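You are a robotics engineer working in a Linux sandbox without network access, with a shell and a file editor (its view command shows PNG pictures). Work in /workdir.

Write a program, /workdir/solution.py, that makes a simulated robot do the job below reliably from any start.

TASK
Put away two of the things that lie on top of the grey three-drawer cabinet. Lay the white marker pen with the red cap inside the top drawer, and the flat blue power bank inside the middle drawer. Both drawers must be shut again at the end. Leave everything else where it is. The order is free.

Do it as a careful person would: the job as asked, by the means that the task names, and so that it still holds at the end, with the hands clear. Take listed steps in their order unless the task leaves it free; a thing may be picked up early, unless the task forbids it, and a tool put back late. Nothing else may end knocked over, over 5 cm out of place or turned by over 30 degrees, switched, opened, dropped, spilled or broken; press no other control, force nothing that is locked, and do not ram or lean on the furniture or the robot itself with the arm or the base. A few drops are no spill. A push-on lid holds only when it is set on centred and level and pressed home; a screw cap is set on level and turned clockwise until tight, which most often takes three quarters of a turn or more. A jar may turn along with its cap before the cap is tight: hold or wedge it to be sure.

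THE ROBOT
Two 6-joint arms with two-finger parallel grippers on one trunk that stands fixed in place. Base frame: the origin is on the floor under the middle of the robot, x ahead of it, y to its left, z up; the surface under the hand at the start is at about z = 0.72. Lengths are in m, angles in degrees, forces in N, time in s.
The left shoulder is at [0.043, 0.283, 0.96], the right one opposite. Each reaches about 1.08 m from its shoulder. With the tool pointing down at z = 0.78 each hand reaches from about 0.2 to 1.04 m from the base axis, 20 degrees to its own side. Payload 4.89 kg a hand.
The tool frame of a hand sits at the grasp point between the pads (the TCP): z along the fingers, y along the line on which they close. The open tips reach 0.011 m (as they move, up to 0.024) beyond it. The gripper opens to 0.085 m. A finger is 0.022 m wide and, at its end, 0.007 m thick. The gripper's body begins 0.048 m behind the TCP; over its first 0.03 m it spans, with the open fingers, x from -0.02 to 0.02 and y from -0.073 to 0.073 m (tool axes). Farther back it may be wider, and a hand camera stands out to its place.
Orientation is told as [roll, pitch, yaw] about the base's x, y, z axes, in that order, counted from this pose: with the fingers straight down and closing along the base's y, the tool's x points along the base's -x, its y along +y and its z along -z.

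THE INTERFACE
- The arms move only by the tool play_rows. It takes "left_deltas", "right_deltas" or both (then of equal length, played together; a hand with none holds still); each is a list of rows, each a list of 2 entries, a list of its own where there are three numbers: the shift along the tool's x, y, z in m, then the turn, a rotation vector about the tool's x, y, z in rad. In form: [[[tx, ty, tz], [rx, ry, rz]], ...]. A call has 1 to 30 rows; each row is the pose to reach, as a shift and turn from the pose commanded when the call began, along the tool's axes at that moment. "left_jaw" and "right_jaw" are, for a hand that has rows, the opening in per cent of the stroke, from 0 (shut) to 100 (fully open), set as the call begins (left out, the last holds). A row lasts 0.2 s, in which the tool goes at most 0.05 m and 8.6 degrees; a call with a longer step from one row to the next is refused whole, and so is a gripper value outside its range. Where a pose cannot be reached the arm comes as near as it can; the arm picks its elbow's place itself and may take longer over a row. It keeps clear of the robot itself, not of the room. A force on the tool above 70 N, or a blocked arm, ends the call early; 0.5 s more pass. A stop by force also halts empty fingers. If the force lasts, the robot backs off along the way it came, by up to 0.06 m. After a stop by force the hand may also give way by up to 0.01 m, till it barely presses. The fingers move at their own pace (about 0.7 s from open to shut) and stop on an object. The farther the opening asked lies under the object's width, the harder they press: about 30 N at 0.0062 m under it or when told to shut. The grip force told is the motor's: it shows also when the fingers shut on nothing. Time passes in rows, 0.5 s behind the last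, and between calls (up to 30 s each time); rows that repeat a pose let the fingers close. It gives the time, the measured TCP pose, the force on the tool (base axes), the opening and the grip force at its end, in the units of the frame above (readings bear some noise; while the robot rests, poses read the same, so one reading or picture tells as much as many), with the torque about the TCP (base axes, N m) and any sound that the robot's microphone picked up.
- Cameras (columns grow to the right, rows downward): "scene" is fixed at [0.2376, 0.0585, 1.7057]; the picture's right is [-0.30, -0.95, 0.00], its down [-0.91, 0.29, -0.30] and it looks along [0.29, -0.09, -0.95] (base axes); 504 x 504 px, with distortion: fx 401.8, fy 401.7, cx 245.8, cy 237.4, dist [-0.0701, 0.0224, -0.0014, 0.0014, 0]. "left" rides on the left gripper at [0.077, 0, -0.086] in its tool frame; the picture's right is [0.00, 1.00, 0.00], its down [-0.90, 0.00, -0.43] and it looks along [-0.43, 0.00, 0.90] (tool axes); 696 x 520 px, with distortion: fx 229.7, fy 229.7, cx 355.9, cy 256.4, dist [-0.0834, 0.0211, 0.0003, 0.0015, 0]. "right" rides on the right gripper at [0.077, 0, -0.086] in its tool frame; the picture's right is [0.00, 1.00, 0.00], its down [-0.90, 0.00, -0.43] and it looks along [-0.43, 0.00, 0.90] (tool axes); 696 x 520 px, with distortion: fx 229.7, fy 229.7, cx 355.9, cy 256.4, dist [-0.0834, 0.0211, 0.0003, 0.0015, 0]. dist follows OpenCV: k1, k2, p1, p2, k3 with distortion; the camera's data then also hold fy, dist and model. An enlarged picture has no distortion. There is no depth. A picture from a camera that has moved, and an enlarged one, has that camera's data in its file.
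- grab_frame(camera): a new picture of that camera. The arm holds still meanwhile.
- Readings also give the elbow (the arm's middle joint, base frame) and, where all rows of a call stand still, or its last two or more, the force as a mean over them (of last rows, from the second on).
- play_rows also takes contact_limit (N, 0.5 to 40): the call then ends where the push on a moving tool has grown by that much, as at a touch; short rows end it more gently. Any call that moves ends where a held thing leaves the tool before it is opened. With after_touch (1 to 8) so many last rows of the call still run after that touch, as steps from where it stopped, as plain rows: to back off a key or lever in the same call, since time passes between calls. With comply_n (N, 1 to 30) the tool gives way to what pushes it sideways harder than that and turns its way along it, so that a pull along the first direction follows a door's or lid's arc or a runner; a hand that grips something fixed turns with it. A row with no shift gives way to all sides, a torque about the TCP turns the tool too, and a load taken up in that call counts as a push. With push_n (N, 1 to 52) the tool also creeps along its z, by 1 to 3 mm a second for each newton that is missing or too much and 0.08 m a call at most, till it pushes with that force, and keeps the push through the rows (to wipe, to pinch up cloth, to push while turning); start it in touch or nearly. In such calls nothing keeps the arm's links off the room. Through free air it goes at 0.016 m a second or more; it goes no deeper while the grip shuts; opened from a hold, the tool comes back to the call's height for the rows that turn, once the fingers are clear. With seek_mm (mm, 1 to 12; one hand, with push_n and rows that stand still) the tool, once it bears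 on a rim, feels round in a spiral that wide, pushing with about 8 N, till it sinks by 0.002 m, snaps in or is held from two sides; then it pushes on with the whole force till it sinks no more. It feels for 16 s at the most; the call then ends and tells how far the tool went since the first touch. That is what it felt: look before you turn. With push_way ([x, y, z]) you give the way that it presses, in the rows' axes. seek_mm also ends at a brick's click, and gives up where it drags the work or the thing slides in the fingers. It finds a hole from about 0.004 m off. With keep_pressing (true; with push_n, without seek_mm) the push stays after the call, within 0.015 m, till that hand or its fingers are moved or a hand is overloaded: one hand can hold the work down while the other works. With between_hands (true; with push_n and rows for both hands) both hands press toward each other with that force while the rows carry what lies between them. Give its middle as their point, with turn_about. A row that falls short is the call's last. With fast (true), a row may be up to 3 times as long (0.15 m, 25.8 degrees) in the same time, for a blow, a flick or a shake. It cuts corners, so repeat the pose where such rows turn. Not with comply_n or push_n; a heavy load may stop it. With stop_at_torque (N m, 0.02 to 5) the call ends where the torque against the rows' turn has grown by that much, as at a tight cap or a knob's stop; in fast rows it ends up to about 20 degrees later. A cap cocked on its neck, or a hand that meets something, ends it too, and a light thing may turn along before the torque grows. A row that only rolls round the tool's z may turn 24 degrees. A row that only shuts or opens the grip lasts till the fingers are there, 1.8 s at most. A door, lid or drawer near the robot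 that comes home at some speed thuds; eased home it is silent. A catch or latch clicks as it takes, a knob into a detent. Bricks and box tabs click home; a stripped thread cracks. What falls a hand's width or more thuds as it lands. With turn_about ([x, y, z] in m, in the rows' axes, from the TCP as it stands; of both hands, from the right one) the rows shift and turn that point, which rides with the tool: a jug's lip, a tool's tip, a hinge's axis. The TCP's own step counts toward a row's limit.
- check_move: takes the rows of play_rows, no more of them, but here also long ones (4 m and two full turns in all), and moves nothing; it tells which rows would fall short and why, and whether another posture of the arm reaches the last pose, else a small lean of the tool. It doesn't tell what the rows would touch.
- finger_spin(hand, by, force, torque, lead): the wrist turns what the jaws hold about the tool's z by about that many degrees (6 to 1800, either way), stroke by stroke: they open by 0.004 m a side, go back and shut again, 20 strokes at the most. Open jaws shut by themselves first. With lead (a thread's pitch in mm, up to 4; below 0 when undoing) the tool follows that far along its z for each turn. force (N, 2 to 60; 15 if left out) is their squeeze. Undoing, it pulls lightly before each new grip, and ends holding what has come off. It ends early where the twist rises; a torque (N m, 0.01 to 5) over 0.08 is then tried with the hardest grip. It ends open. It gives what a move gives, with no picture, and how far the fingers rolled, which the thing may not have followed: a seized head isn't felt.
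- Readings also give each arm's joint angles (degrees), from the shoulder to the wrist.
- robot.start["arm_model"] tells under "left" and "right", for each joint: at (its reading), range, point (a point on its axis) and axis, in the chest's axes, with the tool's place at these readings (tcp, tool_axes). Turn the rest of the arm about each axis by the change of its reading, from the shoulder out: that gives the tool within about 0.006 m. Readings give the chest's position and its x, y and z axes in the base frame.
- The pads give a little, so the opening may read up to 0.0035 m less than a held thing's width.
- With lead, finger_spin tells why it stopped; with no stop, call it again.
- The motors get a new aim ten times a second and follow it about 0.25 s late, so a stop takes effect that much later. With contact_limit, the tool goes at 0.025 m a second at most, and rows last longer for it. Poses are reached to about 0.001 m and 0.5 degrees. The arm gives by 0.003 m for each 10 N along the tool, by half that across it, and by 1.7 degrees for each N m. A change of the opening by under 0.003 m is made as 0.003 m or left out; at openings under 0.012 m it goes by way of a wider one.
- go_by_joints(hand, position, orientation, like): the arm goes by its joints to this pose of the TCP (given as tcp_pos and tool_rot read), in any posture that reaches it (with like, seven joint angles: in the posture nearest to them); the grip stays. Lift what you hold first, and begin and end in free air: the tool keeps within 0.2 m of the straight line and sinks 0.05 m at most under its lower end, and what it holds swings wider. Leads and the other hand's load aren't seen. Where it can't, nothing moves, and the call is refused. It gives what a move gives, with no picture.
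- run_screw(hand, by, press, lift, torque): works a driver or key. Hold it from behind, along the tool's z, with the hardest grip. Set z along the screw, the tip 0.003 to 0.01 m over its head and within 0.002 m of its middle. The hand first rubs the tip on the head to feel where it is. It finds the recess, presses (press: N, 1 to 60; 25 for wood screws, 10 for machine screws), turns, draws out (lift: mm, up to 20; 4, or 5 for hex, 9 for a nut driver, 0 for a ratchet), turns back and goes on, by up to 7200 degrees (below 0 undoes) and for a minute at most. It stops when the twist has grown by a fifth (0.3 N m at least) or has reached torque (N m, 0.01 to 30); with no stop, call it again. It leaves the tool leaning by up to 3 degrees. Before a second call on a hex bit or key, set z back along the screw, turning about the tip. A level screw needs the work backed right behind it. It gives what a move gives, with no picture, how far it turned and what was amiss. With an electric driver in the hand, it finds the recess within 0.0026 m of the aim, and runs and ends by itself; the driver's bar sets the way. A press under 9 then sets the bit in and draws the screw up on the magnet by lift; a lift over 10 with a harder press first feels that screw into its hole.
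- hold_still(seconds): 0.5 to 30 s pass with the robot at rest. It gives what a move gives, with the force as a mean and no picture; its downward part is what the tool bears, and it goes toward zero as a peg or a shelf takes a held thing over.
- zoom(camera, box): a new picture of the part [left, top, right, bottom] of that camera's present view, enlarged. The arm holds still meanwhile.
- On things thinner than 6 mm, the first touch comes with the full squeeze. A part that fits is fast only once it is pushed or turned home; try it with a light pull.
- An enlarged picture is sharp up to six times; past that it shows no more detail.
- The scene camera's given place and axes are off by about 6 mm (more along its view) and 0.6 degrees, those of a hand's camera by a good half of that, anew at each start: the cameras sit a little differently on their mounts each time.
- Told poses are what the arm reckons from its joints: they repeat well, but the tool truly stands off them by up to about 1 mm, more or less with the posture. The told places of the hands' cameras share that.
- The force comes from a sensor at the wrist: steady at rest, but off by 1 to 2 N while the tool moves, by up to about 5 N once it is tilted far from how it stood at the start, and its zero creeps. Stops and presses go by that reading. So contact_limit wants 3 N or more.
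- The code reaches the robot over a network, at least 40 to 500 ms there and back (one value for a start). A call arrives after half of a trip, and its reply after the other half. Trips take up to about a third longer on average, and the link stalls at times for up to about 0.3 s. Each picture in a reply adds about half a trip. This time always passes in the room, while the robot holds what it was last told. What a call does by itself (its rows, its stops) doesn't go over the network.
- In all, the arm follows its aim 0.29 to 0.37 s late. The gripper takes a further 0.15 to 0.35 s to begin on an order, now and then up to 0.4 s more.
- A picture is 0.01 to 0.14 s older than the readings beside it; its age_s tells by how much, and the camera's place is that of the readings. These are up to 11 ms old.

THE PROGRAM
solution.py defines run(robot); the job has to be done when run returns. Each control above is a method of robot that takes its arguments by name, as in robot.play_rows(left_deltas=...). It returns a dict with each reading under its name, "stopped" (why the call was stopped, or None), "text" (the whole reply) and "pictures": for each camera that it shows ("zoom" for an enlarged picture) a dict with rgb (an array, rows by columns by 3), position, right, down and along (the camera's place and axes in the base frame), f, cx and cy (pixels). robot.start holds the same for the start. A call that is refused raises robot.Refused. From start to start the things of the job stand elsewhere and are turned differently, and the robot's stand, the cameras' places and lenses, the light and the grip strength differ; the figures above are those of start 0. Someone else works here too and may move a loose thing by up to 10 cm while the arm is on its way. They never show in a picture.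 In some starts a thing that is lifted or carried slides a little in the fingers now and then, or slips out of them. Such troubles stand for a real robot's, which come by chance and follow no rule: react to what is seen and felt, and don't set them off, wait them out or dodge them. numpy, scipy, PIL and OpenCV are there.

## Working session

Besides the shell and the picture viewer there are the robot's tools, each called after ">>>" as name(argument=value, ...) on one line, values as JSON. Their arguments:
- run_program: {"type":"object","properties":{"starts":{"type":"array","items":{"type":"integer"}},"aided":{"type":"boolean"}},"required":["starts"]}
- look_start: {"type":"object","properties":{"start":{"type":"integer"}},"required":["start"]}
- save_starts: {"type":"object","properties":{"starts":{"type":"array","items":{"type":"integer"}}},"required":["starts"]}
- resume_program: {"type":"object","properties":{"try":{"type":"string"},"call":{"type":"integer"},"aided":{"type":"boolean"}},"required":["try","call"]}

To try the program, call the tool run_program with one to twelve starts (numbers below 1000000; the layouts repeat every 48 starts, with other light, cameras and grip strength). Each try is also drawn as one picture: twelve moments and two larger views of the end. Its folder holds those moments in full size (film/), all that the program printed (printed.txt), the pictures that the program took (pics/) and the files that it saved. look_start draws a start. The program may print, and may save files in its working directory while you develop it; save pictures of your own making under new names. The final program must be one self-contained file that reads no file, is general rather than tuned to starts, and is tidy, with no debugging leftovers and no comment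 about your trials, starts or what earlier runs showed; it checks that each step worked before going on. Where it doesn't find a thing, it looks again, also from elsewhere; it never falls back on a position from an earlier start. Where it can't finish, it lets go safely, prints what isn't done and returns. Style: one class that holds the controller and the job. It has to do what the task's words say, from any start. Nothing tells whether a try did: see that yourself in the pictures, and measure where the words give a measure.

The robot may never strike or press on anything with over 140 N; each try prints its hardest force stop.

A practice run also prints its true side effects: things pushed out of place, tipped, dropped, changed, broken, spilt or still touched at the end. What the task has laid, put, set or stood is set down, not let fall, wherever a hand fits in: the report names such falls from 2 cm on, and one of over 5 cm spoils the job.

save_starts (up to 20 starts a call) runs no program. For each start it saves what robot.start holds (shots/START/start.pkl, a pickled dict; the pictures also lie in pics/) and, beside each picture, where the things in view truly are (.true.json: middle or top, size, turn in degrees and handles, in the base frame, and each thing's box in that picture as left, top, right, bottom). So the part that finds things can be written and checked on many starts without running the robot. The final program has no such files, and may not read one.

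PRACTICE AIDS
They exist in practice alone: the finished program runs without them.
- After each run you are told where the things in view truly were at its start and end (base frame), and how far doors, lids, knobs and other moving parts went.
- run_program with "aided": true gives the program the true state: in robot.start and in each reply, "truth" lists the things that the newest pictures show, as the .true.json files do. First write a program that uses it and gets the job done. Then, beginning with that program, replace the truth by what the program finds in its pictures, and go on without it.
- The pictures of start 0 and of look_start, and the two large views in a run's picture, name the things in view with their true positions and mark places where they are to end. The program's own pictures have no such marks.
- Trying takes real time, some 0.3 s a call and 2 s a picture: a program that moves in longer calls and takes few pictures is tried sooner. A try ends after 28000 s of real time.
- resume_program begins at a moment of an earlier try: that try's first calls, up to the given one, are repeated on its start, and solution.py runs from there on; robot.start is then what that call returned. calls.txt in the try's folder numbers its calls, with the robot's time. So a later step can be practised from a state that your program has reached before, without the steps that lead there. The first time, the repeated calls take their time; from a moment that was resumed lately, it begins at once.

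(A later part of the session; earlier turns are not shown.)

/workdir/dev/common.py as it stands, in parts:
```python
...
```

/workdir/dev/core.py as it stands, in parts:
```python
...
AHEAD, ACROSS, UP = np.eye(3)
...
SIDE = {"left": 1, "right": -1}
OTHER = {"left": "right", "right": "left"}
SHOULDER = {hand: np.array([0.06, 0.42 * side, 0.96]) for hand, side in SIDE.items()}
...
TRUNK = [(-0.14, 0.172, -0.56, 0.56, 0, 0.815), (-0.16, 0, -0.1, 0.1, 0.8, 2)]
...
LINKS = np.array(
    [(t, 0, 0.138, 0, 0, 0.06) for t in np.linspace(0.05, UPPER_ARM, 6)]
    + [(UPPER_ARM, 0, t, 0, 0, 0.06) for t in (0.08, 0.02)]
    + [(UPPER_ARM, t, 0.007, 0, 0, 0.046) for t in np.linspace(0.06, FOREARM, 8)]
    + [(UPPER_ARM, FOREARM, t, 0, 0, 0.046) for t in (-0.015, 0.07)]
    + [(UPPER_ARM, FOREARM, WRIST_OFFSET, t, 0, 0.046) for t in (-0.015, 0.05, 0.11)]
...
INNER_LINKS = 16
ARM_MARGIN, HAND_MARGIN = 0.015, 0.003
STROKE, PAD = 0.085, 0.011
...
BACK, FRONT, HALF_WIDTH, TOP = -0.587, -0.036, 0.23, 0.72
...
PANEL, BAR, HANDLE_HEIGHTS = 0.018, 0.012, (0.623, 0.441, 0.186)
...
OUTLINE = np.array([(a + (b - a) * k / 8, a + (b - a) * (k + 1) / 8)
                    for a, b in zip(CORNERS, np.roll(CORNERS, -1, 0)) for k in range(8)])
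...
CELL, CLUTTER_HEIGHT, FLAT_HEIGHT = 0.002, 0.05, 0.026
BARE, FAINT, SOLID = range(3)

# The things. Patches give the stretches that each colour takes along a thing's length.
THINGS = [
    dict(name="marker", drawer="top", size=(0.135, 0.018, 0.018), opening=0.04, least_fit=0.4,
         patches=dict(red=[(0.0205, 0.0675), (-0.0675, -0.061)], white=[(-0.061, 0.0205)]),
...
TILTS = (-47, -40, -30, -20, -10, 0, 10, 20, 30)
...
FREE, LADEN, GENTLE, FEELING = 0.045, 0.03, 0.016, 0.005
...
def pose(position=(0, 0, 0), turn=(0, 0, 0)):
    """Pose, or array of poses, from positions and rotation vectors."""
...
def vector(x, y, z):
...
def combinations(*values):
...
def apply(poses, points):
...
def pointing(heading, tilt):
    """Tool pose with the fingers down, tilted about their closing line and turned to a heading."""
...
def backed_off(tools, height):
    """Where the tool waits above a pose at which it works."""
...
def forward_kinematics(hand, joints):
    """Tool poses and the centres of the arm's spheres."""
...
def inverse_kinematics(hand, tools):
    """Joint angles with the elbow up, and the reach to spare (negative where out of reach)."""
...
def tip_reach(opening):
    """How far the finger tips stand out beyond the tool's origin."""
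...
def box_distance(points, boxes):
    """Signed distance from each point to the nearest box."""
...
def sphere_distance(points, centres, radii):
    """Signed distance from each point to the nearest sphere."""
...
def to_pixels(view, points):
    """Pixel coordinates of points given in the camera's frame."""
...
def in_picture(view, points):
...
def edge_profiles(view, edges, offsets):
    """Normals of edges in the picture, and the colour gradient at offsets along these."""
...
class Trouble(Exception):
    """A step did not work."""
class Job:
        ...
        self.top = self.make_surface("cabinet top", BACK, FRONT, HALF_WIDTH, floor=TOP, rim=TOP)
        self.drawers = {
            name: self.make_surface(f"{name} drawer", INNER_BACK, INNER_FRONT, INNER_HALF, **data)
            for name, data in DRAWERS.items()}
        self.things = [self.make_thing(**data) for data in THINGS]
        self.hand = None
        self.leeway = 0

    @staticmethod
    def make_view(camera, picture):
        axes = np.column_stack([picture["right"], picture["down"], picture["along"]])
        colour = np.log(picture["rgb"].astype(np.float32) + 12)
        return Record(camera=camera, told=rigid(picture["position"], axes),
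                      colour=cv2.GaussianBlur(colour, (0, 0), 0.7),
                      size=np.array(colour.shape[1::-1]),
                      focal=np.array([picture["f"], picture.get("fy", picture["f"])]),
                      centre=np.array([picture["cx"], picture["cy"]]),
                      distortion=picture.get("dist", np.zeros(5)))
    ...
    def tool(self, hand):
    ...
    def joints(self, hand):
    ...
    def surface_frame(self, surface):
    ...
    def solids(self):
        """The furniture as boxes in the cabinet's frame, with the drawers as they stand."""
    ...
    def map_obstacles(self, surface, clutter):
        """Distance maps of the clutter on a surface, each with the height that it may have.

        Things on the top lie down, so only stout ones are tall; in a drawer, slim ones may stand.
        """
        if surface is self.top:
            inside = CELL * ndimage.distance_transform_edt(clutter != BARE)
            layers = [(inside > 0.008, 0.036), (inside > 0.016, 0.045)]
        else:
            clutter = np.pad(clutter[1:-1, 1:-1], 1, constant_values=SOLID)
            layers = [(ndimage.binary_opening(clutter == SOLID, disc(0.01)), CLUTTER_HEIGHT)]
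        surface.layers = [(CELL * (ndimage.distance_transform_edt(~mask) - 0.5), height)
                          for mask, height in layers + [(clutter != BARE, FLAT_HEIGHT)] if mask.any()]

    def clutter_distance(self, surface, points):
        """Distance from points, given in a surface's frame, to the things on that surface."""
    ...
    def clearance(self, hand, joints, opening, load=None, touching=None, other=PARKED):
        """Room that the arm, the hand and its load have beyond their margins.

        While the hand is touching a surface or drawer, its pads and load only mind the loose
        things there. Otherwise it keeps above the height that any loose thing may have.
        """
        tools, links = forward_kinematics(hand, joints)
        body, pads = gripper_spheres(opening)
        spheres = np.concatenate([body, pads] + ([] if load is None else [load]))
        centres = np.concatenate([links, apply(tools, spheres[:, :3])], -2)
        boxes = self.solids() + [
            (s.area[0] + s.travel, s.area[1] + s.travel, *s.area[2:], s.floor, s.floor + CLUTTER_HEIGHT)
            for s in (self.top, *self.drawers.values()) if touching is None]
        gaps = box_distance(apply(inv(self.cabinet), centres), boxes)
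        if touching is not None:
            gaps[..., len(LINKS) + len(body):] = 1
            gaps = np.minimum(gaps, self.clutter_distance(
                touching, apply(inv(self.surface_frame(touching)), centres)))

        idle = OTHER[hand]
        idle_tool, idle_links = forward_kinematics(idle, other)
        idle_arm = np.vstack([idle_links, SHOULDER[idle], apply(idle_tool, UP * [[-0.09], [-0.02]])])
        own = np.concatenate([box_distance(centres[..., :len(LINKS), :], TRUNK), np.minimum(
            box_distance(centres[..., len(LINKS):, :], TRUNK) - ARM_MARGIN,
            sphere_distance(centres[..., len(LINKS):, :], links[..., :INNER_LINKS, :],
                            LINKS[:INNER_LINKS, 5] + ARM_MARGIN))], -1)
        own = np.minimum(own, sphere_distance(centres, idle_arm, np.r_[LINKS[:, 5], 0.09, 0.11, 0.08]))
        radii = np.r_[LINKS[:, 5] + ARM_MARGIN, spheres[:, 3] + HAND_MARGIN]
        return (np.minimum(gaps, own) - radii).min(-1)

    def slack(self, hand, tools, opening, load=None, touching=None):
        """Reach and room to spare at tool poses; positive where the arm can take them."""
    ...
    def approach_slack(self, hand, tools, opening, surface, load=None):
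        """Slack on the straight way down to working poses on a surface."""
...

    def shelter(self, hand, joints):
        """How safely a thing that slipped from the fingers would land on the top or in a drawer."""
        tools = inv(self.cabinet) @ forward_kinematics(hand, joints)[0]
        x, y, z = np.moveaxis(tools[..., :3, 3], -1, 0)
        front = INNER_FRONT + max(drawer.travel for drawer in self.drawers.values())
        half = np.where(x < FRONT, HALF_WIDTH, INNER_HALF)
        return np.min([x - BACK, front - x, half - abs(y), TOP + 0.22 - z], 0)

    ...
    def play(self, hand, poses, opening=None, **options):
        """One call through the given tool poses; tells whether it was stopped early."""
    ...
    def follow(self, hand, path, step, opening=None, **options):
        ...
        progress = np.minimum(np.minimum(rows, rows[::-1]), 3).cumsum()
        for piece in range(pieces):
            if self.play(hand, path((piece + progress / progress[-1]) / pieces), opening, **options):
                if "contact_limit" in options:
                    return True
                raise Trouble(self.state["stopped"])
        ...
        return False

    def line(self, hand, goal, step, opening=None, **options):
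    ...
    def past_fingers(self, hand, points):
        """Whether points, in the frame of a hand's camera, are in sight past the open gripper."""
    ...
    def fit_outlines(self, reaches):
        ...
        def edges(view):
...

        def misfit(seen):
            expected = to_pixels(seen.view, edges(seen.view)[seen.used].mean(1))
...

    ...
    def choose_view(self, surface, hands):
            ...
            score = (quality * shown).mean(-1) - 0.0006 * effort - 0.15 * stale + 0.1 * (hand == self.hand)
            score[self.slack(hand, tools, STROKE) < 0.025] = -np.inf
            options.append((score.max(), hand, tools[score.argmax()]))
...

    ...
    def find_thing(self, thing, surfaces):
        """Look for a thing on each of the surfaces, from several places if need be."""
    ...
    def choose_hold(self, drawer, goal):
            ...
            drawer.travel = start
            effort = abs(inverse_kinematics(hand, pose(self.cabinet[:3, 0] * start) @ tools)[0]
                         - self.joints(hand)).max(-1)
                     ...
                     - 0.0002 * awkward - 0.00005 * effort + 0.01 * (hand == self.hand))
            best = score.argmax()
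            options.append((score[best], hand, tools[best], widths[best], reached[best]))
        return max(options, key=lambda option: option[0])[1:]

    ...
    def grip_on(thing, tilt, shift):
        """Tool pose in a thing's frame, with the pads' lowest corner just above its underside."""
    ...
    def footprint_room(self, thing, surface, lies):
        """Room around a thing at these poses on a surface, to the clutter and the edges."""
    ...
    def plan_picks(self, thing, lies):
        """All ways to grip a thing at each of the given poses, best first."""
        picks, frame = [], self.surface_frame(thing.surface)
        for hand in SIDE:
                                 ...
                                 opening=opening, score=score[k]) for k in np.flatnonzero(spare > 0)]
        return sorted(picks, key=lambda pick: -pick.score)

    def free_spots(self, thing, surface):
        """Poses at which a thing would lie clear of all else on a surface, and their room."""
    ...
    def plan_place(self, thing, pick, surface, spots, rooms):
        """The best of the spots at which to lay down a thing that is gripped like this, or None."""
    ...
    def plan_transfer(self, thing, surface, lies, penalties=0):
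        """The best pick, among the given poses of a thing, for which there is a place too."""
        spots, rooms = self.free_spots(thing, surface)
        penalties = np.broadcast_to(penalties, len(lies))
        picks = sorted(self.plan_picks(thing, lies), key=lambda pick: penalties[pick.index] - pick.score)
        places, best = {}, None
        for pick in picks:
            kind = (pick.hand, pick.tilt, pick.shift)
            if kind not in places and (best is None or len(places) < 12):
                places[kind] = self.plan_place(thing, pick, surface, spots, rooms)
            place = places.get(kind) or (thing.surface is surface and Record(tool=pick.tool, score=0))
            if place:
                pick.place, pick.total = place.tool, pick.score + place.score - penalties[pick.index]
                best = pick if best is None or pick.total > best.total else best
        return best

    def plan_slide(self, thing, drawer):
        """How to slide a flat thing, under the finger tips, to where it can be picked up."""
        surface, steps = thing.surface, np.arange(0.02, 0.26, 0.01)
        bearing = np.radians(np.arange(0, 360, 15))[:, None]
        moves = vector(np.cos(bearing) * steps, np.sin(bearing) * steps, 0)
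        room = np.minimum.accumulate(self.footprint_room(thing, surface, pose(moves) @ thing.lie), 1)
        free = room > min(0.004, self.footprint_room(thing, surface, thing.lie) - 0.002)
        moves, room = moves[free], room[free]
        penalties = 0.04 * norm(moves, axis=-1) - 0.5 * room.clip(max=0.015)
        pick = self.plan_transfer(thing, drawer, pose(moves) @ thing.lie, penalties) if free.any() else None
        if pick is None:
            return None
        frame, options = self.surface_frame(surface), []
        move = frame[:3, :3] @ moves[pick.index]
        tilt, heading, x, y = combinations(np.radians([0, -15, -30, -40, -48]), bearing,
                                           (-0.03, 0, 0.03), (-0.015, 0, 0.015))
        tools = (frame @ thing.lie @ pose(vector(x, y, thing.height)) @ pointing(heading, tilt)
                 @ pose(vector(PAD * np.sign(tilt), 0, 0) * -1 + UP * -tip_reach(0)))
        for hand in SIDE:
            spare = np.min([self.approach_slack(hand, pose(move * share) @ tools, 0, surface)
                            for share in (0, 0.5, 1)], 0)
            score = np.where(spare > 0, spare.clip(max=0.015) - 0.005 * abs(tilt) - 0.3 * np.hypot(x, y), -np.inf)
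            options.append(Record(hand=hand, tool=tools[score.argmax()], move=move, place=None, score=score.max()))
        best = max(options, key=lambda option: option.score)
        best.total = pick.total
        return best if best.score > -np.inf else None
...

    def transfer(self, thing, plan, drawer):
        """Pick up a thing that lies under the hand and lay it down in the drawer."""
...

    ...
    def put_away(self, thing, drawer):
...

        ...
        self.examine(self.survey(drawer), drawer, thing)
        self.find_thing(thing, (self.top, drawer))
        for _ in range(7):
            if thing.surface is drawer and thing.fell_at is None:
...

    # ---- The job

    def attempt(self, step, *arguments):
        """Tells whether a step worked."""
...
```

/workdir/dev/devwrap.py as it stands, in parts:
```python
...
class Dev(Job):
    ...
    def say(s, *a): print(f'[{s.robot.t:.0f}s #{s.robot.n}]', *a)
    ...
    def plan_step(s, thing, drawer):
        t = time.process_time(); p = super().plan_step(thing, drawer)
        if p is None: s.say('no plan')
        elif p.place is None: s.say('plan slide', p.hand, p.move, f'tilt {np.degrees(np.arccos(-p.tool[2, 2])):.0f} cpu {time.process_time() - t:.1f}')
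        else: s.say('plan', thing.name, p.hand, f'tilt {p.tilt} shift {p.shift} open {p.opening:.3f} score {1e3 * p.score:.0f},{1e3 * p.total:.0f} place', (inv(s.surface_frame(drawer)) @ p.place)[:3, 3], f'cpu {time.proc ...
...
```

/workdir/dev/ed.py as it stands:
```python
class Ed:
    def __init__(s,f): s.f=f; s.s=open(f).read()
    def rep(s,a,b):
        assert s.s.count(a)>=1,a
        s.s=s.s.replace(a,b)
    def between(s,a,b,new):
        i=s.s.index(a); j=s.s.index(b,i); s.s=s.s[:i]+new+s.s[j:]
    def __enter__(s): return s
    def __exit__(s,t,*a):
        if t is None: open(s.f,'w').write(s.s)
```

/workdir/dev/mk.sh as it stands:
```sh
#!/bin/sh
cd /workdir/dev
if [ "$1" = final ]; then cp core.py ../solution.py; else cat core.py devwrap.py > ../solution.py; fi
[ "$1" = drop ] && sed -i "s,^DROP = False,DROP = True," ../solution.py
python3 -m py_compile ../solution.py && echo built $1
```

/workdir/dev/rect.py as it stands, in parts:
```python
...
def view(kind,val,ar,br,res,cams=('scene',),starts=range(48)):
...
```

```bash
cd /workdir/dev && cat > p.py <<'E'
from ed import Ed
with Ed('core.py') as e:
    e.rep("least_fit=0.4","least_fit=0.35")
    e.between("        self.find_thing(thing, (self.top, drawer))\n        for _ in range(7):","    # ---- The job",'''        for tries_left in range(6, -1, -1):
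            self.find_thing(thing, (drawer, self.top) if thing.laid else (self.top, drawer))
            if thing.surface is drawer and thing.laid:
                return
            if thing.surface is drawer and thing.fell_at is None:
                thing.fell_at = thing.lie[:3, 3]
            if tries_left:
                self.attempt(self.work_on, thing, drawer)
        raise Trouble(f"the {thing.name} could not be put away")

''')
E
python3 p.py; awk 'length>100{print FILENAME":"NR": "length}' core.py | wc -l; awk 'length>100{print NR": "$0}' core.py; python3 -m pyflakes core.py 2>&1 | head; cat fake.py | head -80
```

```text
41
73:          shifts=(-0.04, -0.02, 0, 0.02, 0.04), balance=0.1, skews=(0, 15, 30, 42, 52), slides=False),
286:         x, y = np.meshgrid(np.arange(back, front, CELL), np.arange(-half, half, CELL), indexing="ij")
287:         return Record(name=name, cells=vector(x, y, 0), area=(back, front, -half, half), travel=0.0, shut=True,
350:                           for mask, height in layers + [(clutter != BARE, FLAT_HEIGHT)] if mask.any()]
374:             (s.area[0] + s.travel, s.area[1] + s.travel, *s.area[2:], s.floor, s.floor + CLUTTER_HEIGHT)
384:         idle_arm = np.vstack([idle_links, SHOULDER[idle], apply(idle_tool, UP * [[-0.09], [-0.02]])])
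389:         own = np.minimum(own, sphere_distance(centres, idle_arm, np.r_[LINKS[:, 5], 0.09, 0.11, 0.08]))
409:             spare[near] = np.minimum(spare[near], self.slack(hand, between, opening, load, touching))
491:         length = 40 * max(norm(shifts, axis=-1).max() / step, norm(turns, axis=-1).max() / turn_step)
496:             if self.play(hand, path((piece + progress / progress[-1]) / pieces), opening, **options):
616:             ends, gripper = edges(view), np.arange(len(OUTLINE) + len(GRIPPER_EDGES)) >= len(OUTLINE)
617:             used = in_picture(view, ends).all(1) & (gripper | self.past_fingers(view.camera, ends).all(1))
625:             best = (peaks * np.tanh(strength / 0.04) * np.exp(-0.5 * (offsets / window) ** 2)).argmax(1)
626:             a, b, c = (strength[np.arange(len(best)), best.clip(1, len(offsets) - 2) + k] for k in (-1, 0, 1))
627:             offset = offsets[best] + (0.25 * (a - c) / np.minimum(a - 2 * b + c, -1e-6)).clip(-0.25, 0.25)
638:             return np.r_[np.sign(errors) * np.sqrt(np.log1p(errors**2)) * scale / 0.5, values / spread]
665:         """Which cells of a surface are seen, and whether each is bare, faintly marked or covered."""
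733:             outside = abs(apply(inv(lie), surface.cells)[..., :2]) - (thing.length / 2, thing.width / 2)
749:         lean, bearing, roll = np.sqrt(draw.random(count)) * 0.75, *draw.uniform(0, 2 * np.pi, (2, count))
760:             stale = sum((axes[..., 0] @ last[:3, 0] + 0.3).clip(0) for last in surface.looks[hand][-1:])
764:             score = (quality * shown).mean(-1) - 0.0006 * effort - 0.15 * stale + 0.1 * (hand == self.hand)
822:             tool = (pose((FRONT - PANEL / 2, y, drawer.panel[1])) @ pointing(*np.radians([flip, swing]))
833:             alive, reached, room = np.arange(len(tools)), np.full(len(tools), start), np.ones(len(tools))
844:             score = (abs(reached - start) + 0.1 * (reached == goal) + (reached != start) * room.clip(0, 0.015)
877:             touched = not goal and self.line(hand, pose(axis * -ajar) @ origin, FEELING, contact_limit=12)
906:         return pose(vector(shift - (reach - PAD) * np.sin(tilt), 0, height)) @ pointing(0 * tilt, tilt)
915:         edge = np.minimum(np.minimum(balls[..., 0] - back, front - balls[..., 0]), half - abs(balls[..., 1]))
925:                 gripped = (lies[index] @ pose(turn=vector(0, 0, np.radians(flip))) @ pose(vector(shift, 0, 0),
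932:                     spare = np.minimum(spare, self.footprint_room(thing, thing.surface, gripped) + 0.005)
935:                 score = (spare.clip(max=0.012) - 0.0001 * np.maximum(-tilt, 2 * tilt) - 0.00015 * skew
937:                 picks += [Record(hand=hand, index=index[k], tilt=tilt[k], shift=shift[k], tool=tools[k],
938:                                  opening=opening, score=score[k]) for k in np.flatnonzero(spare > 0)]
972:         picks = sorted(self.plan_picks(thing, lies), key=lambda pick: penalties[pick.index] - pick.score)
978:             place = places.get(kind) or (thing.surface is surface and Record(tool=pick.tool, score=0))
980:                 pick.place, pick.total = place.tool, pick.score + place.score - penalties[pick.index]
989:         room = np.minimum.accumulate(self.footprint_room(thing, surface, pose(moves) @ thing.lie), 1)
993:         pick = self.plan_transfer(thing, drawer, pose(moves) @ thing.lie, penalties) if free.any() else None
1005:             score = np.where(spare > 0, spare.clip(max=0.015) - 0.005 * abs(tilt) - 0.3 * np.hypot(x, y), -np.inf)
1006:             options.append(Record(hand=hand, tool=tools[score.argmax()], move=move, place=None, score=score.max()))
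1019:             self.line(hand, self.tool(hand), FEELING, push_n=8, push_way=(-self.tool(hand)[2, :3]).tolist())
1082:         """A transfer, or a slide if that clearly helps; if need be, closer to other loose things."""
python3.13: No module named pyflakes
import sys,time,traceback,io,contextlib
from core import *
import core
from common import load,cabframe
np.set_printoptions(precision=3,suppress=True,linewidth=200)
INSIDE={'top':[(-.153,-.083,.076,.076,80),(-.191,.075,.1,.036,-75),(-.383,.048,.135,.02,-57)],
 'middle':[(-.162,-.104,.03,.022,-60),(-.365,-.12,.03,.022,10),(-.21,.036,.122,.075,-95),(-.332,.076,.05,.015,-89),(-.43,.11,.05,.015,-60),(-.436,-.06,.085,.03,79)]}
class Fake:
    class Refused(Exception): pass
    def __init__(s,i,jit=0):
        st,T=load(i); s.start=st; s.st=dict(st); o,R=cabframe(T); s.cab=rigid(o,R); s.t=0; s.calls=0; s.pics=0; s.log=[]
        s.T={h:rigid(st[h+'_tcp_pos'],Rotation.from_euler('xyz',st[h+'_tool_rot'],degrees=True).as_matrix()*(-1,1,-1)) for h in SIDE}
        s.w={h:.085 for h in SIDE}; s.held=None; s.travel={'top':0,'middle':0}; s.obj={}
        T.setdefault('masking tape',dict(centre=apply(s.cab,np.array([[-.19,-.13,.73]]))[0],size=[.112,.112,.025],yaw=0))
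        for n,t in T.items():
            if 'size' in t and 'yaw' in t and 'centre' in t and t['centre'][2]>.72 and abs((np.array(t['centre'])-o)@R[:,1])<.23:
                P=inv(s.cab)@pose([*t['centre'][:2],.72],UP*np.radians(t['yaw']+(90 if n=='power bank' else 0))); L=sorted(t['size'][:2])[::-1]
                s.obj[{'marker pen':'marker'}.get(n,n)]=Record(on='T',P=P,L=L)
        if jit:
            rng=np.random.default_rng(jit*100+i)
            for n in('marker','power bank'):
                o_=s.obj[n]; P0=o_.P
                for k in range(200):
                    a=rng.uniform(0,7); o_.P=pose(rng.uniform(.03,.1)*np.array([np.cos(a),np.sin(a),0]))@P0@pose(turn=UP*rng.uniform(-.5,.5))
                    c=apply(o_.P,vector(*combinations(np.linspace(-.5,.5,9)*o_.L[0],np.linspace(-.5,.5,5)*o_.L[1],[0])))
                    if c[:,0].min()>BACK and c[:,0].max()<FRONT and abs(c[:,1]).max()<.23 and all(s.dist(m,c).min()>.012 for m in s.obj if m!=n) and min(norm((s.cab@o_.P)[:2,3]-SHOULDER[h][:2]) for h in SIDE)<1.056: break
                else: o_.P=P0
    def dist(s,n,pts):
        o=s.obj[n]; q=apply(inv(o.P),pts)[...,:2]
        return norm(q,axis=-1)-.056 if n=='masking tape' else norm((abs(q)-np.array(o.L)/2).clip(0),axis=-1)
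    def world(s,o): return s.cab@pose(AHEAD*s.travel.get(o.on,0))@o.P
    def hold_still(s,**k): s.t+=.6; return getattr(s,'last',s.st)
    def play_rows(s,**k):
        h='left' if 'left_deltas' in k else 'right'; rows=np.array(k[h+'_deltas']); assert 1<=len(rows)<=30,len(rows)
        Ts=s.T[h]@pose(rows[:,0],rows[:,1]); d,a=split(inv(np.r_[s.T[h][None],Ts[:-1]])@Ts)
        assert norm(d,axis=-1).max()<=.05 and norm(a,axis=-1).max()<=np.radians(8.6),(norm(d,axis=-1).max(),norm(a,axis=-1).max())
        s.calls+=1; s.t+=.9+.2*len(rows); stopped=None; loc=(inv(s.cab)@s.T[h])[:3,3]
        if h+'_jaw' in k:
            w=k[h+'_jaw']*.00085
            if w==0 and not s.held:
                for n,D in DRAWERS.items():
                    if np.hypot(loc[0]-s.travel[n],loc[2]-D['handle'])<.02: s.held=('d',n,loc[0]-s.travel[n]); w=BAR; s.log.append(f'{h[0]}:bar')
                    elif np.hypot(loc[0]-s.travel[n]+.045,loc[2]-D['panel'][1])<.02: s.held=('d',n,loc[0]-s.travel[n]); w=PANEL; s.log.append(f'{h[0]}:pan')
                for n in('marker','power bank'):
                    o=s.obj[n]; q=apply(inv(s.world(o)),s.T[h][None,:3,3])[0]
                    if not s.held and abs(q[0])<.07 and abs(q[1])<.02 and 0<q[2]<.035: s.held=('o',n,inv(s.T[h])@s.world(o)); w=.018 if n=='marker' else .068
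            elif w>0 and s.held:
                if s.held[0]=='o':
                    o=s.obj[s.held[1]]; o.P=inv(s.cab)@s.T[h]@s.held[2]; o.on='T' if o.P[2,3]>.7 else 'top' if o.P[2,3]>.5 else 'middle'; o.P[0,3]-=s.travel.get(o.on,0); s.log.append(f'@{o.P[0,3]:.2f},{o.P[1,3]:.2f}')
                else: s.log.append(f'{s.travel[s.held[1]]:.2f}')
                s.held=None
            s.w[h]=w
        q0=inverse_kinematics(h,s.T[h])[0]
        for T in Ts:
            q,sp=inverse_kinematics(h,T); loc=(inv(s.cab)@T)[:3,3]
            if sp<-.003: s.log.append(f'!!reach{sp:.3f}')
            if abs(q-q0).max()>25: s.log.append(f'!!jump{abs(q-q0).max():.0f}')
            q0=q
            if s.held and s.held[0]=='d':
                tr=loc[0]-s.held[2]; s.travel[s.held[1]]=max(tr,0)
                if tr<0: T=pose(s.cab[:3,0]*-tr)@T; stopped='touch'
            elif s.held and 'contact_limit' in k:
                z=(T@s.held[2])[2,3]; fl=.584 if z>.5 else .365
                if z<fl: T=pose(UP*(fl-z))@T; stopped='touch'
            elif s.w[h]==0 and 'contact_limit' in k:
                z=apply(T,np.array([[-PAD,0,.025],[PAD,0,.025]]))[:,2].min()
                if z<.736: T=pose(UP*(.736-z))@T; stopped='touch'
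            if 'push_n' in k:
                o=s.obj['power bank']; o.P=pose(s.cab[:3,:3].T@(T-s.T[h])[:3,3])@o.P
            s.T[h]=T
            if stopped: break
        st=dict(s.st); st['stopped']=stopped; st['text']=''
        for h in SIDE:
            st[h+'_tcp_pos']=s.T[h][:3,3]; st[h+'_tool_rot']=Rotation.from_matrix(s.T[h][:3,:3]*(-1,1,-1)).as_euler('xyz',degrees=True); st[h+'_width']=s.w[h]
            st[h+'_joint angles']=np.insert(inverse_kinematics(h,s.T[h])[0],2,0)
        s.last=st; return st
class FJ(Job):
    def search_cabinet(s): return s.robot.cab
    def search_mount(s,h): return np.zeros(6)
    def fit_outlines(s,r): return 1
```

```bash
cd /workdir/dev && cp core.py core_v3.py && cat > p.py <<'E'
from ed import Ed
with Ed('core.py') as e:
    e.rep("""         shifts=(-0.04, -0.02, 0, 0.02, 0.04), balance=0.1, skews=(0, 15, 30, 42, 52), slides=False),
""","""         shifts=(-0.04, -0.02, 0, 0.02, 0.04), balance=0.1, skews=(0, 15, 30, 42, 52),
         slides=False),
""")
    e.rep("""# The things. Patches give the stretches that each colour takes along a thing's length.
""","""# The things. Patches are the stretches that each colour takes along a thing's length. It may be
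# gripped off its middle by the shifts (at a cost of balance each m) and askew by the skews.
""")
    e.between("""        x, y = np.meshgrid(np.arange(back, front, CELL)""","""    @staticmethod
    def make_thing""","""        cells = vector(np.arange(back, front, CELL)[:, None], np.arange(-half, half, CELL), 0)
        return Record(name=name, cells=cells, area=(back, front, -half, half), travel=0.0,
                      shut=True, clutter=np.full(cells.shape[:2], SOLID), layers=[],
                      marked=np.zeros(cells.shape[:2], bool), looks={hand: [] for hand in SIDE},
                      hover=max(0.08, data["rim"] - data["floor"] + 0.03), **data)

""")
    e.rep("""        surface.layers = [(CELL * (ndimage.distance_transform_edt(~mask) - 0.5), height)
                          for mask, height in layers + [(clutter != BARE, FLAT_HEIGHT)] if mask.any()]
""","""        layers.append((clutter != BARE, FLAT_HEIGHT))
        surface.layers = [(CELL * (ndimage.distance_transform_edt(~mask) - 0.5), height)
                          for mask, height in layers if mask.any()]
""")
    e.between("""        boxes = self.solids() + [
            (s.area[0]""","""        gaps = box_distance(apply(inv(self.cabinet)""","""        boxes = self.solids()
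        if touching is None:
            boxes += [(*np.add(surface.area, (surface.travel, surface.travel, 0, 0)),
                       surface.floor, surface.floor + CLUTTER_HEIGHT)
                      for surface in (self.top, *self.drawers.values())]
""")
    e.between("""        idle = OTHER[hand]
""","""        radii = np.r_[LINKS[:, 5] + ARM_MARGIN""","""        to_trunk = box_distance(centres, TRUNK)
        to_own_arm = sphere_distance(centres[..., len(LINKS):, :], links[..., :INNER_LINKS, :],
                                     LINKS[:INNER_LINKS, 5])
        to_trunk[..., len(LINKS):] = np.minimum(to_trunk[..., len(LINKS):], to_own_arm) - ARM_MARGIN
        idle_tool, idle_links = forward_kinematics(OTHER[hand], other)
        idle_hand = apply(idle_tool, UP * [[-0.09], [-0.02]])
        idle_arm = np.vstack([idle_links, SHOULDER[OTHER[hand]], idle_hand])
        to_idle_arm = sphere_distance(centres, idle_arm, np.r_[LINKS[:, 5], 0.09, 0.11, 0.08])
""")
    e.rep("return (np.minimum(gaps, own) - radii).min(-1)","return (np.min([gaps, to_trunk, to_idle_arm], 0) - radii).min(-1)")
    e.rep("""            spare[near] = np.minimum(spare[near], self.slack(hand, between, opening, load, touching))
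""","""            spare[near] = spare[near].clip(max=self.slack(hand, between, opening, load, touching))
""")
    e.rep("""        length = 40 * max(norm(shifts, axis=-1).max() / step, norm(turns, axis=-1).max() / turn_step)
        pieces = int(max(length / 27, norm(turns, axis=-1).sum() / 2.6)) + 1
""","""        shifts, turns = norm(shifts, axis=-1), norm(turns, axis=-1)
        length = 40 * max(shifts.max() / step, turns.max() / turn_step)
        pieces = int(max(length / 27, turns.sum() / 2.6)) + 1
""")
    e.rep("""        for piece in range(pieces):
            if self.play(hand, path((piece + progress / progress[-1]) / pieces), opening, **options):
""","""        for piece in range(pieces):
            shares = (piece + progress / progress[-1]) / pieces
            if self.play(hand, path(shares), opening, **options):
""")
    e.between("""            ends, gripper = edges(view), np.arange(len(OUTLINE)""","""        def misfit(seen):""","""            ends = edges(view)
            gripper = np.arange(len(ends)) >= len(OUTLINE)
            used = (in_picture(view, ends).all(1)
                    & (gripper | self.past_fingers(view.camera, ends).all(1)))
            if not used.any():
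                return None
            normals, gradients = edge_profiles(view, ends[used], offsets)
            middles, strength = ends[used].mean(1), norm(gradients, axis=-1) * view.focal[0] / 400
            window = np.where(gripper[used], 0.001, reach / 2) / norm(middles, axis=-1)
            window = np.maximum(window * view.focal[0], 1.5)[:, None]
            peaks = strength >= ndimage.maximum_filter1d(strength, 3, axis=1)
            likely = peaks * np.tanh(strength / 0.04) * np.exp(-0.5 * (offsets / window) ** 2)
            best = likely.argmax(1).clip(1, len(offsets) - 2)
            a, b, c = (strength[np.arange(len(best)), best + k] for k in (-1, 0, 1))
            offset = offsets[best] + ((a - c) / np.minimum(a - 2 * b + c, -1e-6)).clip(-1, 1) / 4
            return Record(view=view, used=used, normals=normals, weights=np.tanh(b / 0.03),
                          pixels=to_pixels(view, middles) + normals * offset[:, None])

""")
    e.rep("""            return np.r_[np.sign(errors) * np.sqrt(np.log1p(errors**2)) * scale / 0.5, values / spread]
""","""            robust = np.sign(errors) * np.sqrt(np.log1p(errors**2)) * scale
            return np.r_[2 * robust, values / spread]
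""")
    e.rep('"""Which cells of a surface are seen, and whether each is bare, faintly marked or covered."""','"""Which cells of a surface are seen, and whether each is bare, faint or solid."""')
    e.rep("""            outside = abs(apply(inv(lie), surface.cells)[..., :2]) - (thing.length / 2, thing.width / 2)
""","""            half = thing.length / 2, thing.width / 2
            outside = abs(apply(inv(lie), surface.cells)[..., :2]) - half
""")
    e.rep("""        lean, bearing, roll = np.sqrt(draw.random(count)) * 0.75, *draw.uniform(0, 2 * np.pi, (2, count))
""","""        lean = np.sqrt(draw.random(count)) * 0.75
        bearing, roll = draw.uniform(0, 2 * np.pi, (2, count))
""")
    e.between("""            stale = sum((axes""","""            score[self.slack(hand, tools, STROKE) < 0.025]""","""            stale = sum((axes[..., 0] @ last[:3, 0] + 0.3).clip(0)
                        for last in surface.looks[hand][-1:])
            local = apply(inv(tools @ self.mount[hand]), points)
            shown = in_picture(self.lens[hand], local) & self.past_fingers(hand, local)
            score = ((quality * shown).mean(-1) - 0.0006 * self.effort(hand, tools) - 0.15 * stale
                     + 0.1 * (hand == self.hand))
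""")
    e.rep("""    def shelter(self""",'''    def effort(self, hand, tools):
        """The largest turn of a joint on the way to each tool pose."""
        return abs(inverse_kinematics(hand, tools)[0] - self.joints(hand)).max(-1)

    def shelter(self''')
    e.rep("""            tool = (pose((FRONT - PANEL / 2, y, drawer.panel[1])) @ pointing(*np.radians([flip, swing]))
                    @ pose(UP * (0.017 - tip_reach(PANEL))))
""","""            tool = (pose((FRONT - PANEL / 2, y, drawer.panel[1]))
                    @ pointing(*np.radians([flip, swing])) @ pose(UP * (0.017 - tip_reach(PANEL))))
""")
    e.rep("""            alive, reached, room = np.arange(len(tools)), np.full(len(tools), start), np.ones(len(tools))
""","""            alive, room = np.arange(len(tools)), np.ones(len(tools))
            reached = np.full(len(tools), start)
""")
    e.between("""            effort = abs(inverse_kinematics(hand, pose(self.cabinet[:3, 0] * start)""","""            best = score.argmax()
            options.append((score[best], hand, tools[best]""","""            effort = self.effort(hand, pose(self.cabinet[:3, 0] * start) @ tools)
            score = (abs(reached - start) + 0.1 * (reached == goal)
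                     + (reached != start) * room.clip(0, 0.015)
                     - 0.0002 * awkward - 0.00005 * effort + 0.01 * (hand == self.hand))
""")
    e.rep("""            touched = not goal and self.line(hand, pose(axis * -ajar) @ origin, FEELING, contact_limit=12)
""","""            touched = not goal and self.line(hand, pose(axis * -ajar) @ origin, FEELING,
                                             contact_limit=12)
""")
    e.rep("""        return pose(vector(shift - (reach - PAD) * np.sin(tilt), 0, height)) @ pointing(0 * tilt, tilt)
""","""        along = shift - (reach - PAD) * np.sin(tilt)
        return pose(vector(along, 0, height)) @ pointing(0 * tilt, tilt)
""")
    e.rep("""        edge = np.minimum(np.minimum(balls[..., 0] - back, front - balls[..., 0]), half - abs(balls[..., 1]))
        return np.minimum(self.clutter_distance(surface, balls), edge).min(-1) - thing.height / 2
""","""        x, y, _ = np.moveaxis(balls, -1, 0)
        gaps = x - back, front - x, half - abs(y), self.clutter_distance(surface, balls)
        return np.min(gaps, (0, -1)) - thing.height / 2
""")
    e.between('''        picks, frame = [], self.surface_frame(thing.surface)''','''        return sorted(picks, key=lambda pick: -pick.score)''','''        picks, surface = [], thing.surface
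        for hand, skew in product(SIDE, thing.skews):
            index, tilt, shift, turn, flip = combinations(
                np.arange(len(lies)), TILTS, thing.shifts, sorted({-skew, skew}), (0, np.pi))
            squared_up = (lies[index] @ pose(turn=vector(0, 0, flip))
                          @ pose(vector(shift, 0, 0), vector(0, 0, np.radians(turn)))
                          @ pose(vector(-shift, 0, 0)))
            tools = self.surface_frame(surface) @ squared_up @ self.grip_on(thing, tilt, shift)
            slant = np.radians(skew)
            opening = min(thing.opening / np.cos(slant) + 0.028 * np.tan(slant), STROKE)
            spare = self.approach_slack(hand, tools, opening, surface)
            if skew:
                spare = np.minimum(spare, self.footprint_room(thing, surface, squared_up) + 0.005)
            tried = sum(norm(tools[:, :3, 3] - miss, axis=-1) < 0.015 for miss in thing.misses)
            score = (spare.clip(max=0.012) - 0.0001 * np.maximum(-tilt, 2 * tilt) - 0.00015 * skew
                     - thing.balance * abs(shift) - 0.00002 * self.effort(hand, tools)
                     - 0.02 * tried)
            picks += [Record(hand=hand, index=index[k], tilt=tilt[k], shift=shift[k], tool=tools[k],
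                             opening=opening, score=score[k]) for k in np.flatnonzero(spare > 0)]
''')
    e.rep('''        return sorted(picks, key=lambda pick: -pick.score)''','''        return picks''')
    e.rep('"""All ways to grip a thing at each of the given poses, best first."""','"""All ways to grip a thing at each of the given poses; a skewed grip squares it up."""')
    e.between('''        """The best pick, among the given poses''','''    def transfer(self''','''        """The best pick, among the given poses of a thing, for which there is a place too."""
        spots, rooms = self.free_spots(thing, surface)
        penalties = np.broadcast_to(penalties, len(lies))
        picks, places, plans = self.plan_picks(thing, lies), {}, []
        for pick in sorted(picks, key=lambda pick: penalties[pick.index] - pick.score):
            kind = (pick.hand, pick.tilt, pick.shift)
            if kind not in places and (not plans or len(places) < 12):
                places[kind] = self.plan_place(thing, pick, surface, spots, rooms)
            place = places.get(kind)
            if place is None and thing.surface is surface:
                place = Record(tool=pick.tool, score=0)
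            if place is not None:
                pick.place, pick.total = place.tool, pick.score + place.score - penalties[pick.index]
                plans.append(pick)
        return max(plans, key=lambda plan: plan.total, default=None)

    def plan_slide(self, thing, drawer):
        """How to slide a flat thing, under the finger tips, to where it can be picked up."""
        surface, steps = thing.surface, np.arange(0.02, 0.26, 0.01)
        bearing = np.radians(np.arange(0, 360, 15))[:, None]
        moves = vector(np.cos(bearing) * steps, np.sin(bearing) * steps, 0)
        room = self.footprint_room(thing, surface, pose(moves) @ thing.lie)
        room = np.minimum.accumulate(room, 1)
        free = room > min(0.004, self.footprint_room(thing, surface, thing.lie) - 0.002)
        if not free.any():
            return None
        moves, room = moves[free], room[free]
        penalties = 0.04 * norm(moves, axis=-1) - 0.5 * room.clip(max=0.015)
        pick = self.plan_transfer(thing, drawer, pose(moves) @ thing.lie, penalties)
        if pick is None:
            return None
        frame, options = self.surface_frame(surface), []
        move = frame[:3, :3] @ moves[pick.index]
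        tilt, heading, x, y = combinations(np.radians([0, -15, -30, -40, -48]), bearing,
                                           (-0.03, 0, 0.03), (-0.015, 0, 0.015))
        lowest_corner = vector(PAD * np.sign(tilt), 0, tip_reach(0))
        tools = (frame @ thing.lie @ pose(vector(x, y, thing.height)) @ pointing(heading, tilt)
                 @ pose(-lowest_corner))
        for hand in SIDE:
            spare = np.min([self.approach_slack(hand, pose(move * share) @ tools, 0, surface)
                            for share in (0, 0.5, 1)], 0)
            score = spare.clip(max=0.015) - 0.005 * abs(tilt) - 0.3 * np.hypot(x, y)
            options += [Record(hand=hand, tool=tools[k], move=move, place=None, score=score[k],
                               total=pick.total) for k in np.flatnonzero(spare > 0)]
        return max(options, key=lambda option: option.score, default=None)

    def slide(self, plan):
        """Set the shut fingers on a thing, press lightly and draw it along."""
        hand = plan.hand
        self.line(hand, plan.hover, LADEN, 0)
        self.line(hand, pose(UP * 0.015) @ plan.tool, GENTLE)
        try:
            touched = self.line(hand, pose(UP * -0.008) @ plan.tool, FEELING * 0.6, contact_limit=5)
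            if not touched or self.tool(hand)[2, 3] > plan.tool[2, 3] + 0.006:
                raise Trouble("the fingers did not come down on the thing")
            for move in (0 * plan.move, plan.move):
                self.line(hand, pose(move) @ self.tool(hand), 0.009, push_n=8,
                          push_way=(-self.tool(hand)[2, :3]).tolist())
        finally:
            self.line(hand, pose(UP * 0.01) @ self.tool(hand), GENTLE)
            self.line(hand, backed_off(self.tool(hand), 0.07), LADEN, STROKE)

''')
    e.rep('"""A transfer, or a slide if that clearly helps; if need be, closer to other loose things."""','"""A transfer, or a slide if that clearly helps; if need be, closer to other things."""')
E
python3 p.py; awk 'length>100{print NR": "$0}' core.py; sed -n 80,140p fake.py
```

```text
1003:                 pick.place, pick.total = place.tool, pick.score + place.score - penalties[pick.index]
    def fit_outlines(s,r): return 1
    def take_picture(s,c,box=None):
        v=Record(**vars(s.lens[c])); v.told=s.tool(c)@s.mount[c]; s.robot.pics+=1; return v
    def key(s,surf): return 'T' if surf is s.top else surf.name.split()[0]
    def find_clutter(s,view,surf):
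        seen=s.rectify(view,surf,.004)[1]; r=s.robot; k=s.key(surf); d=np.ones(seen.shape)
        for n,o in r.obj.items():
            if o.on==k: d=np.minimum(d,r.dist(n,surf.cells))
        for u,v,a,b,y in INSIDE.get(k,[]): d=np.minimum(d,.0031*(a==.122)+norm((abs(apply(inv(pose((u,v,0),UP*np.radians(y))),surf.cells)[...,:2])-(a/2,b/2)).clip(0),axis=-1))
        if norm(view.told[:3,3]-s.surface_frame(surf)[:3,3])>0 and '-v' in sys.argv: print('  seen',surf.name,seen.mean())
        return seen,(d<.008)*1+(d<.003)
    def match(s,view,surf,th):
        o=s.robot.obj[th.name]
        if o.on!=s.key(surf): return None,0
        lie=pose(UP*-surf.floor)@o.P; seen=s.rectify(view,surf,.008)[1]
        idx=((apply(lie,th.balls)[:,:2]-surf.cells[0,0,:2])/CELL).astype(int)
        if seen[idx[:,0],idx[:,1]].mean()<.8: s.robot.log.append('(unseen)'); return None,0
        return lie,1
    def transfer(s,th,p,d): s.robot.log.append(f'{p.hand[0]}:{th.name[:3]} t{p.tilt} s{p.shift} o{p.opening:.2f} [{p.score*1e3:.0f},{p.total*1e3:.0f}]'); super().transfer(th,p,d)
    def slide(s,p): s.robot.log.append(f'{p.hand[0]}:SLIDE {norm(p.move):.2f} tilt{np.degrees(np.arccos(-p.tool[2,2])):.0f}'); super().slide(p)
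def one(a):
    i,jit=a; r=Fake(i,jit); t=time.time(); buf=io.StringIO()
    with contextlib.redirect_stdout(sys.stdout if '-v' in sys.argv else buf):
        try: FJ(r).run()
        except Exception as e: print('EXC',traceback.format_exc() if not isinstance(e,Trouble) else e)
    ok=r.obj['marker'].on=='top' and r.obj['power bank'].on=='middle' and max(r.travel.values())<.002
    out=list(dict.fromkeys(buf.getvalue().splitlines()))
    return f"{i}/{jit} {'ok' if ok else 'FAIL'} t{r.t:.0f} c{r.calls} p{r.pics} cpu{time.time()-t:.0f} {' '.join(r.log)} {' | '.join(out)}"
if __name__=='__main__':
    from multiprocessing import Pool
    a=[x for x in sys.argv[1:] if x[0]!='-']; jit=int(a[0]); idx=[int(x) for x in a[1:]] or range(48)
    with Pool(2) as p:
        for l in p.imap(one,[(i,jit) for i in idx]): print(l,flush=True)
```

```bash
cd /workdir/dev && export OMP_NUM_THREADS=1 OPENBLAS_NUM_THREADS=1; cat > p.py <<'E'
from ed import Ed
with Ed('core.py') as e:
    e.rep("pick.place, pick.total = place.tool, pick.score + place.score - penalties[pick.index]","pick.place = place.tool\n                pick.total = pick.score + place.score - penalties[pick.index]")
with Ed('devwrap.py') as e:
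    e.rep("        if p is None: s.say('no plan')\n        elif p.place","        if p.place")
E
python3 p.py; time python3 fake.py 0 > f0.txt; grep -c " ok " f0.txt; grep -v " ok " f0.txt | cut -c1-400; grep -E '!!|Trouble|unseen' f0.txt | cut -c1-300
```

```text
48
real	4m48.944s
user	9m13.322s
sys	0m8.703s
```

```bash
cd /workdir/dev && export OMP_NUM_THREADS=1 OPENBLAS_NUM_THREADS=1; ./mk.sh; (nice python3 fake.py 1 > f1.txt; nice python3 fake.py 2 > f2.txt) >/dev/null 2>&1 &
```

```text
built
```

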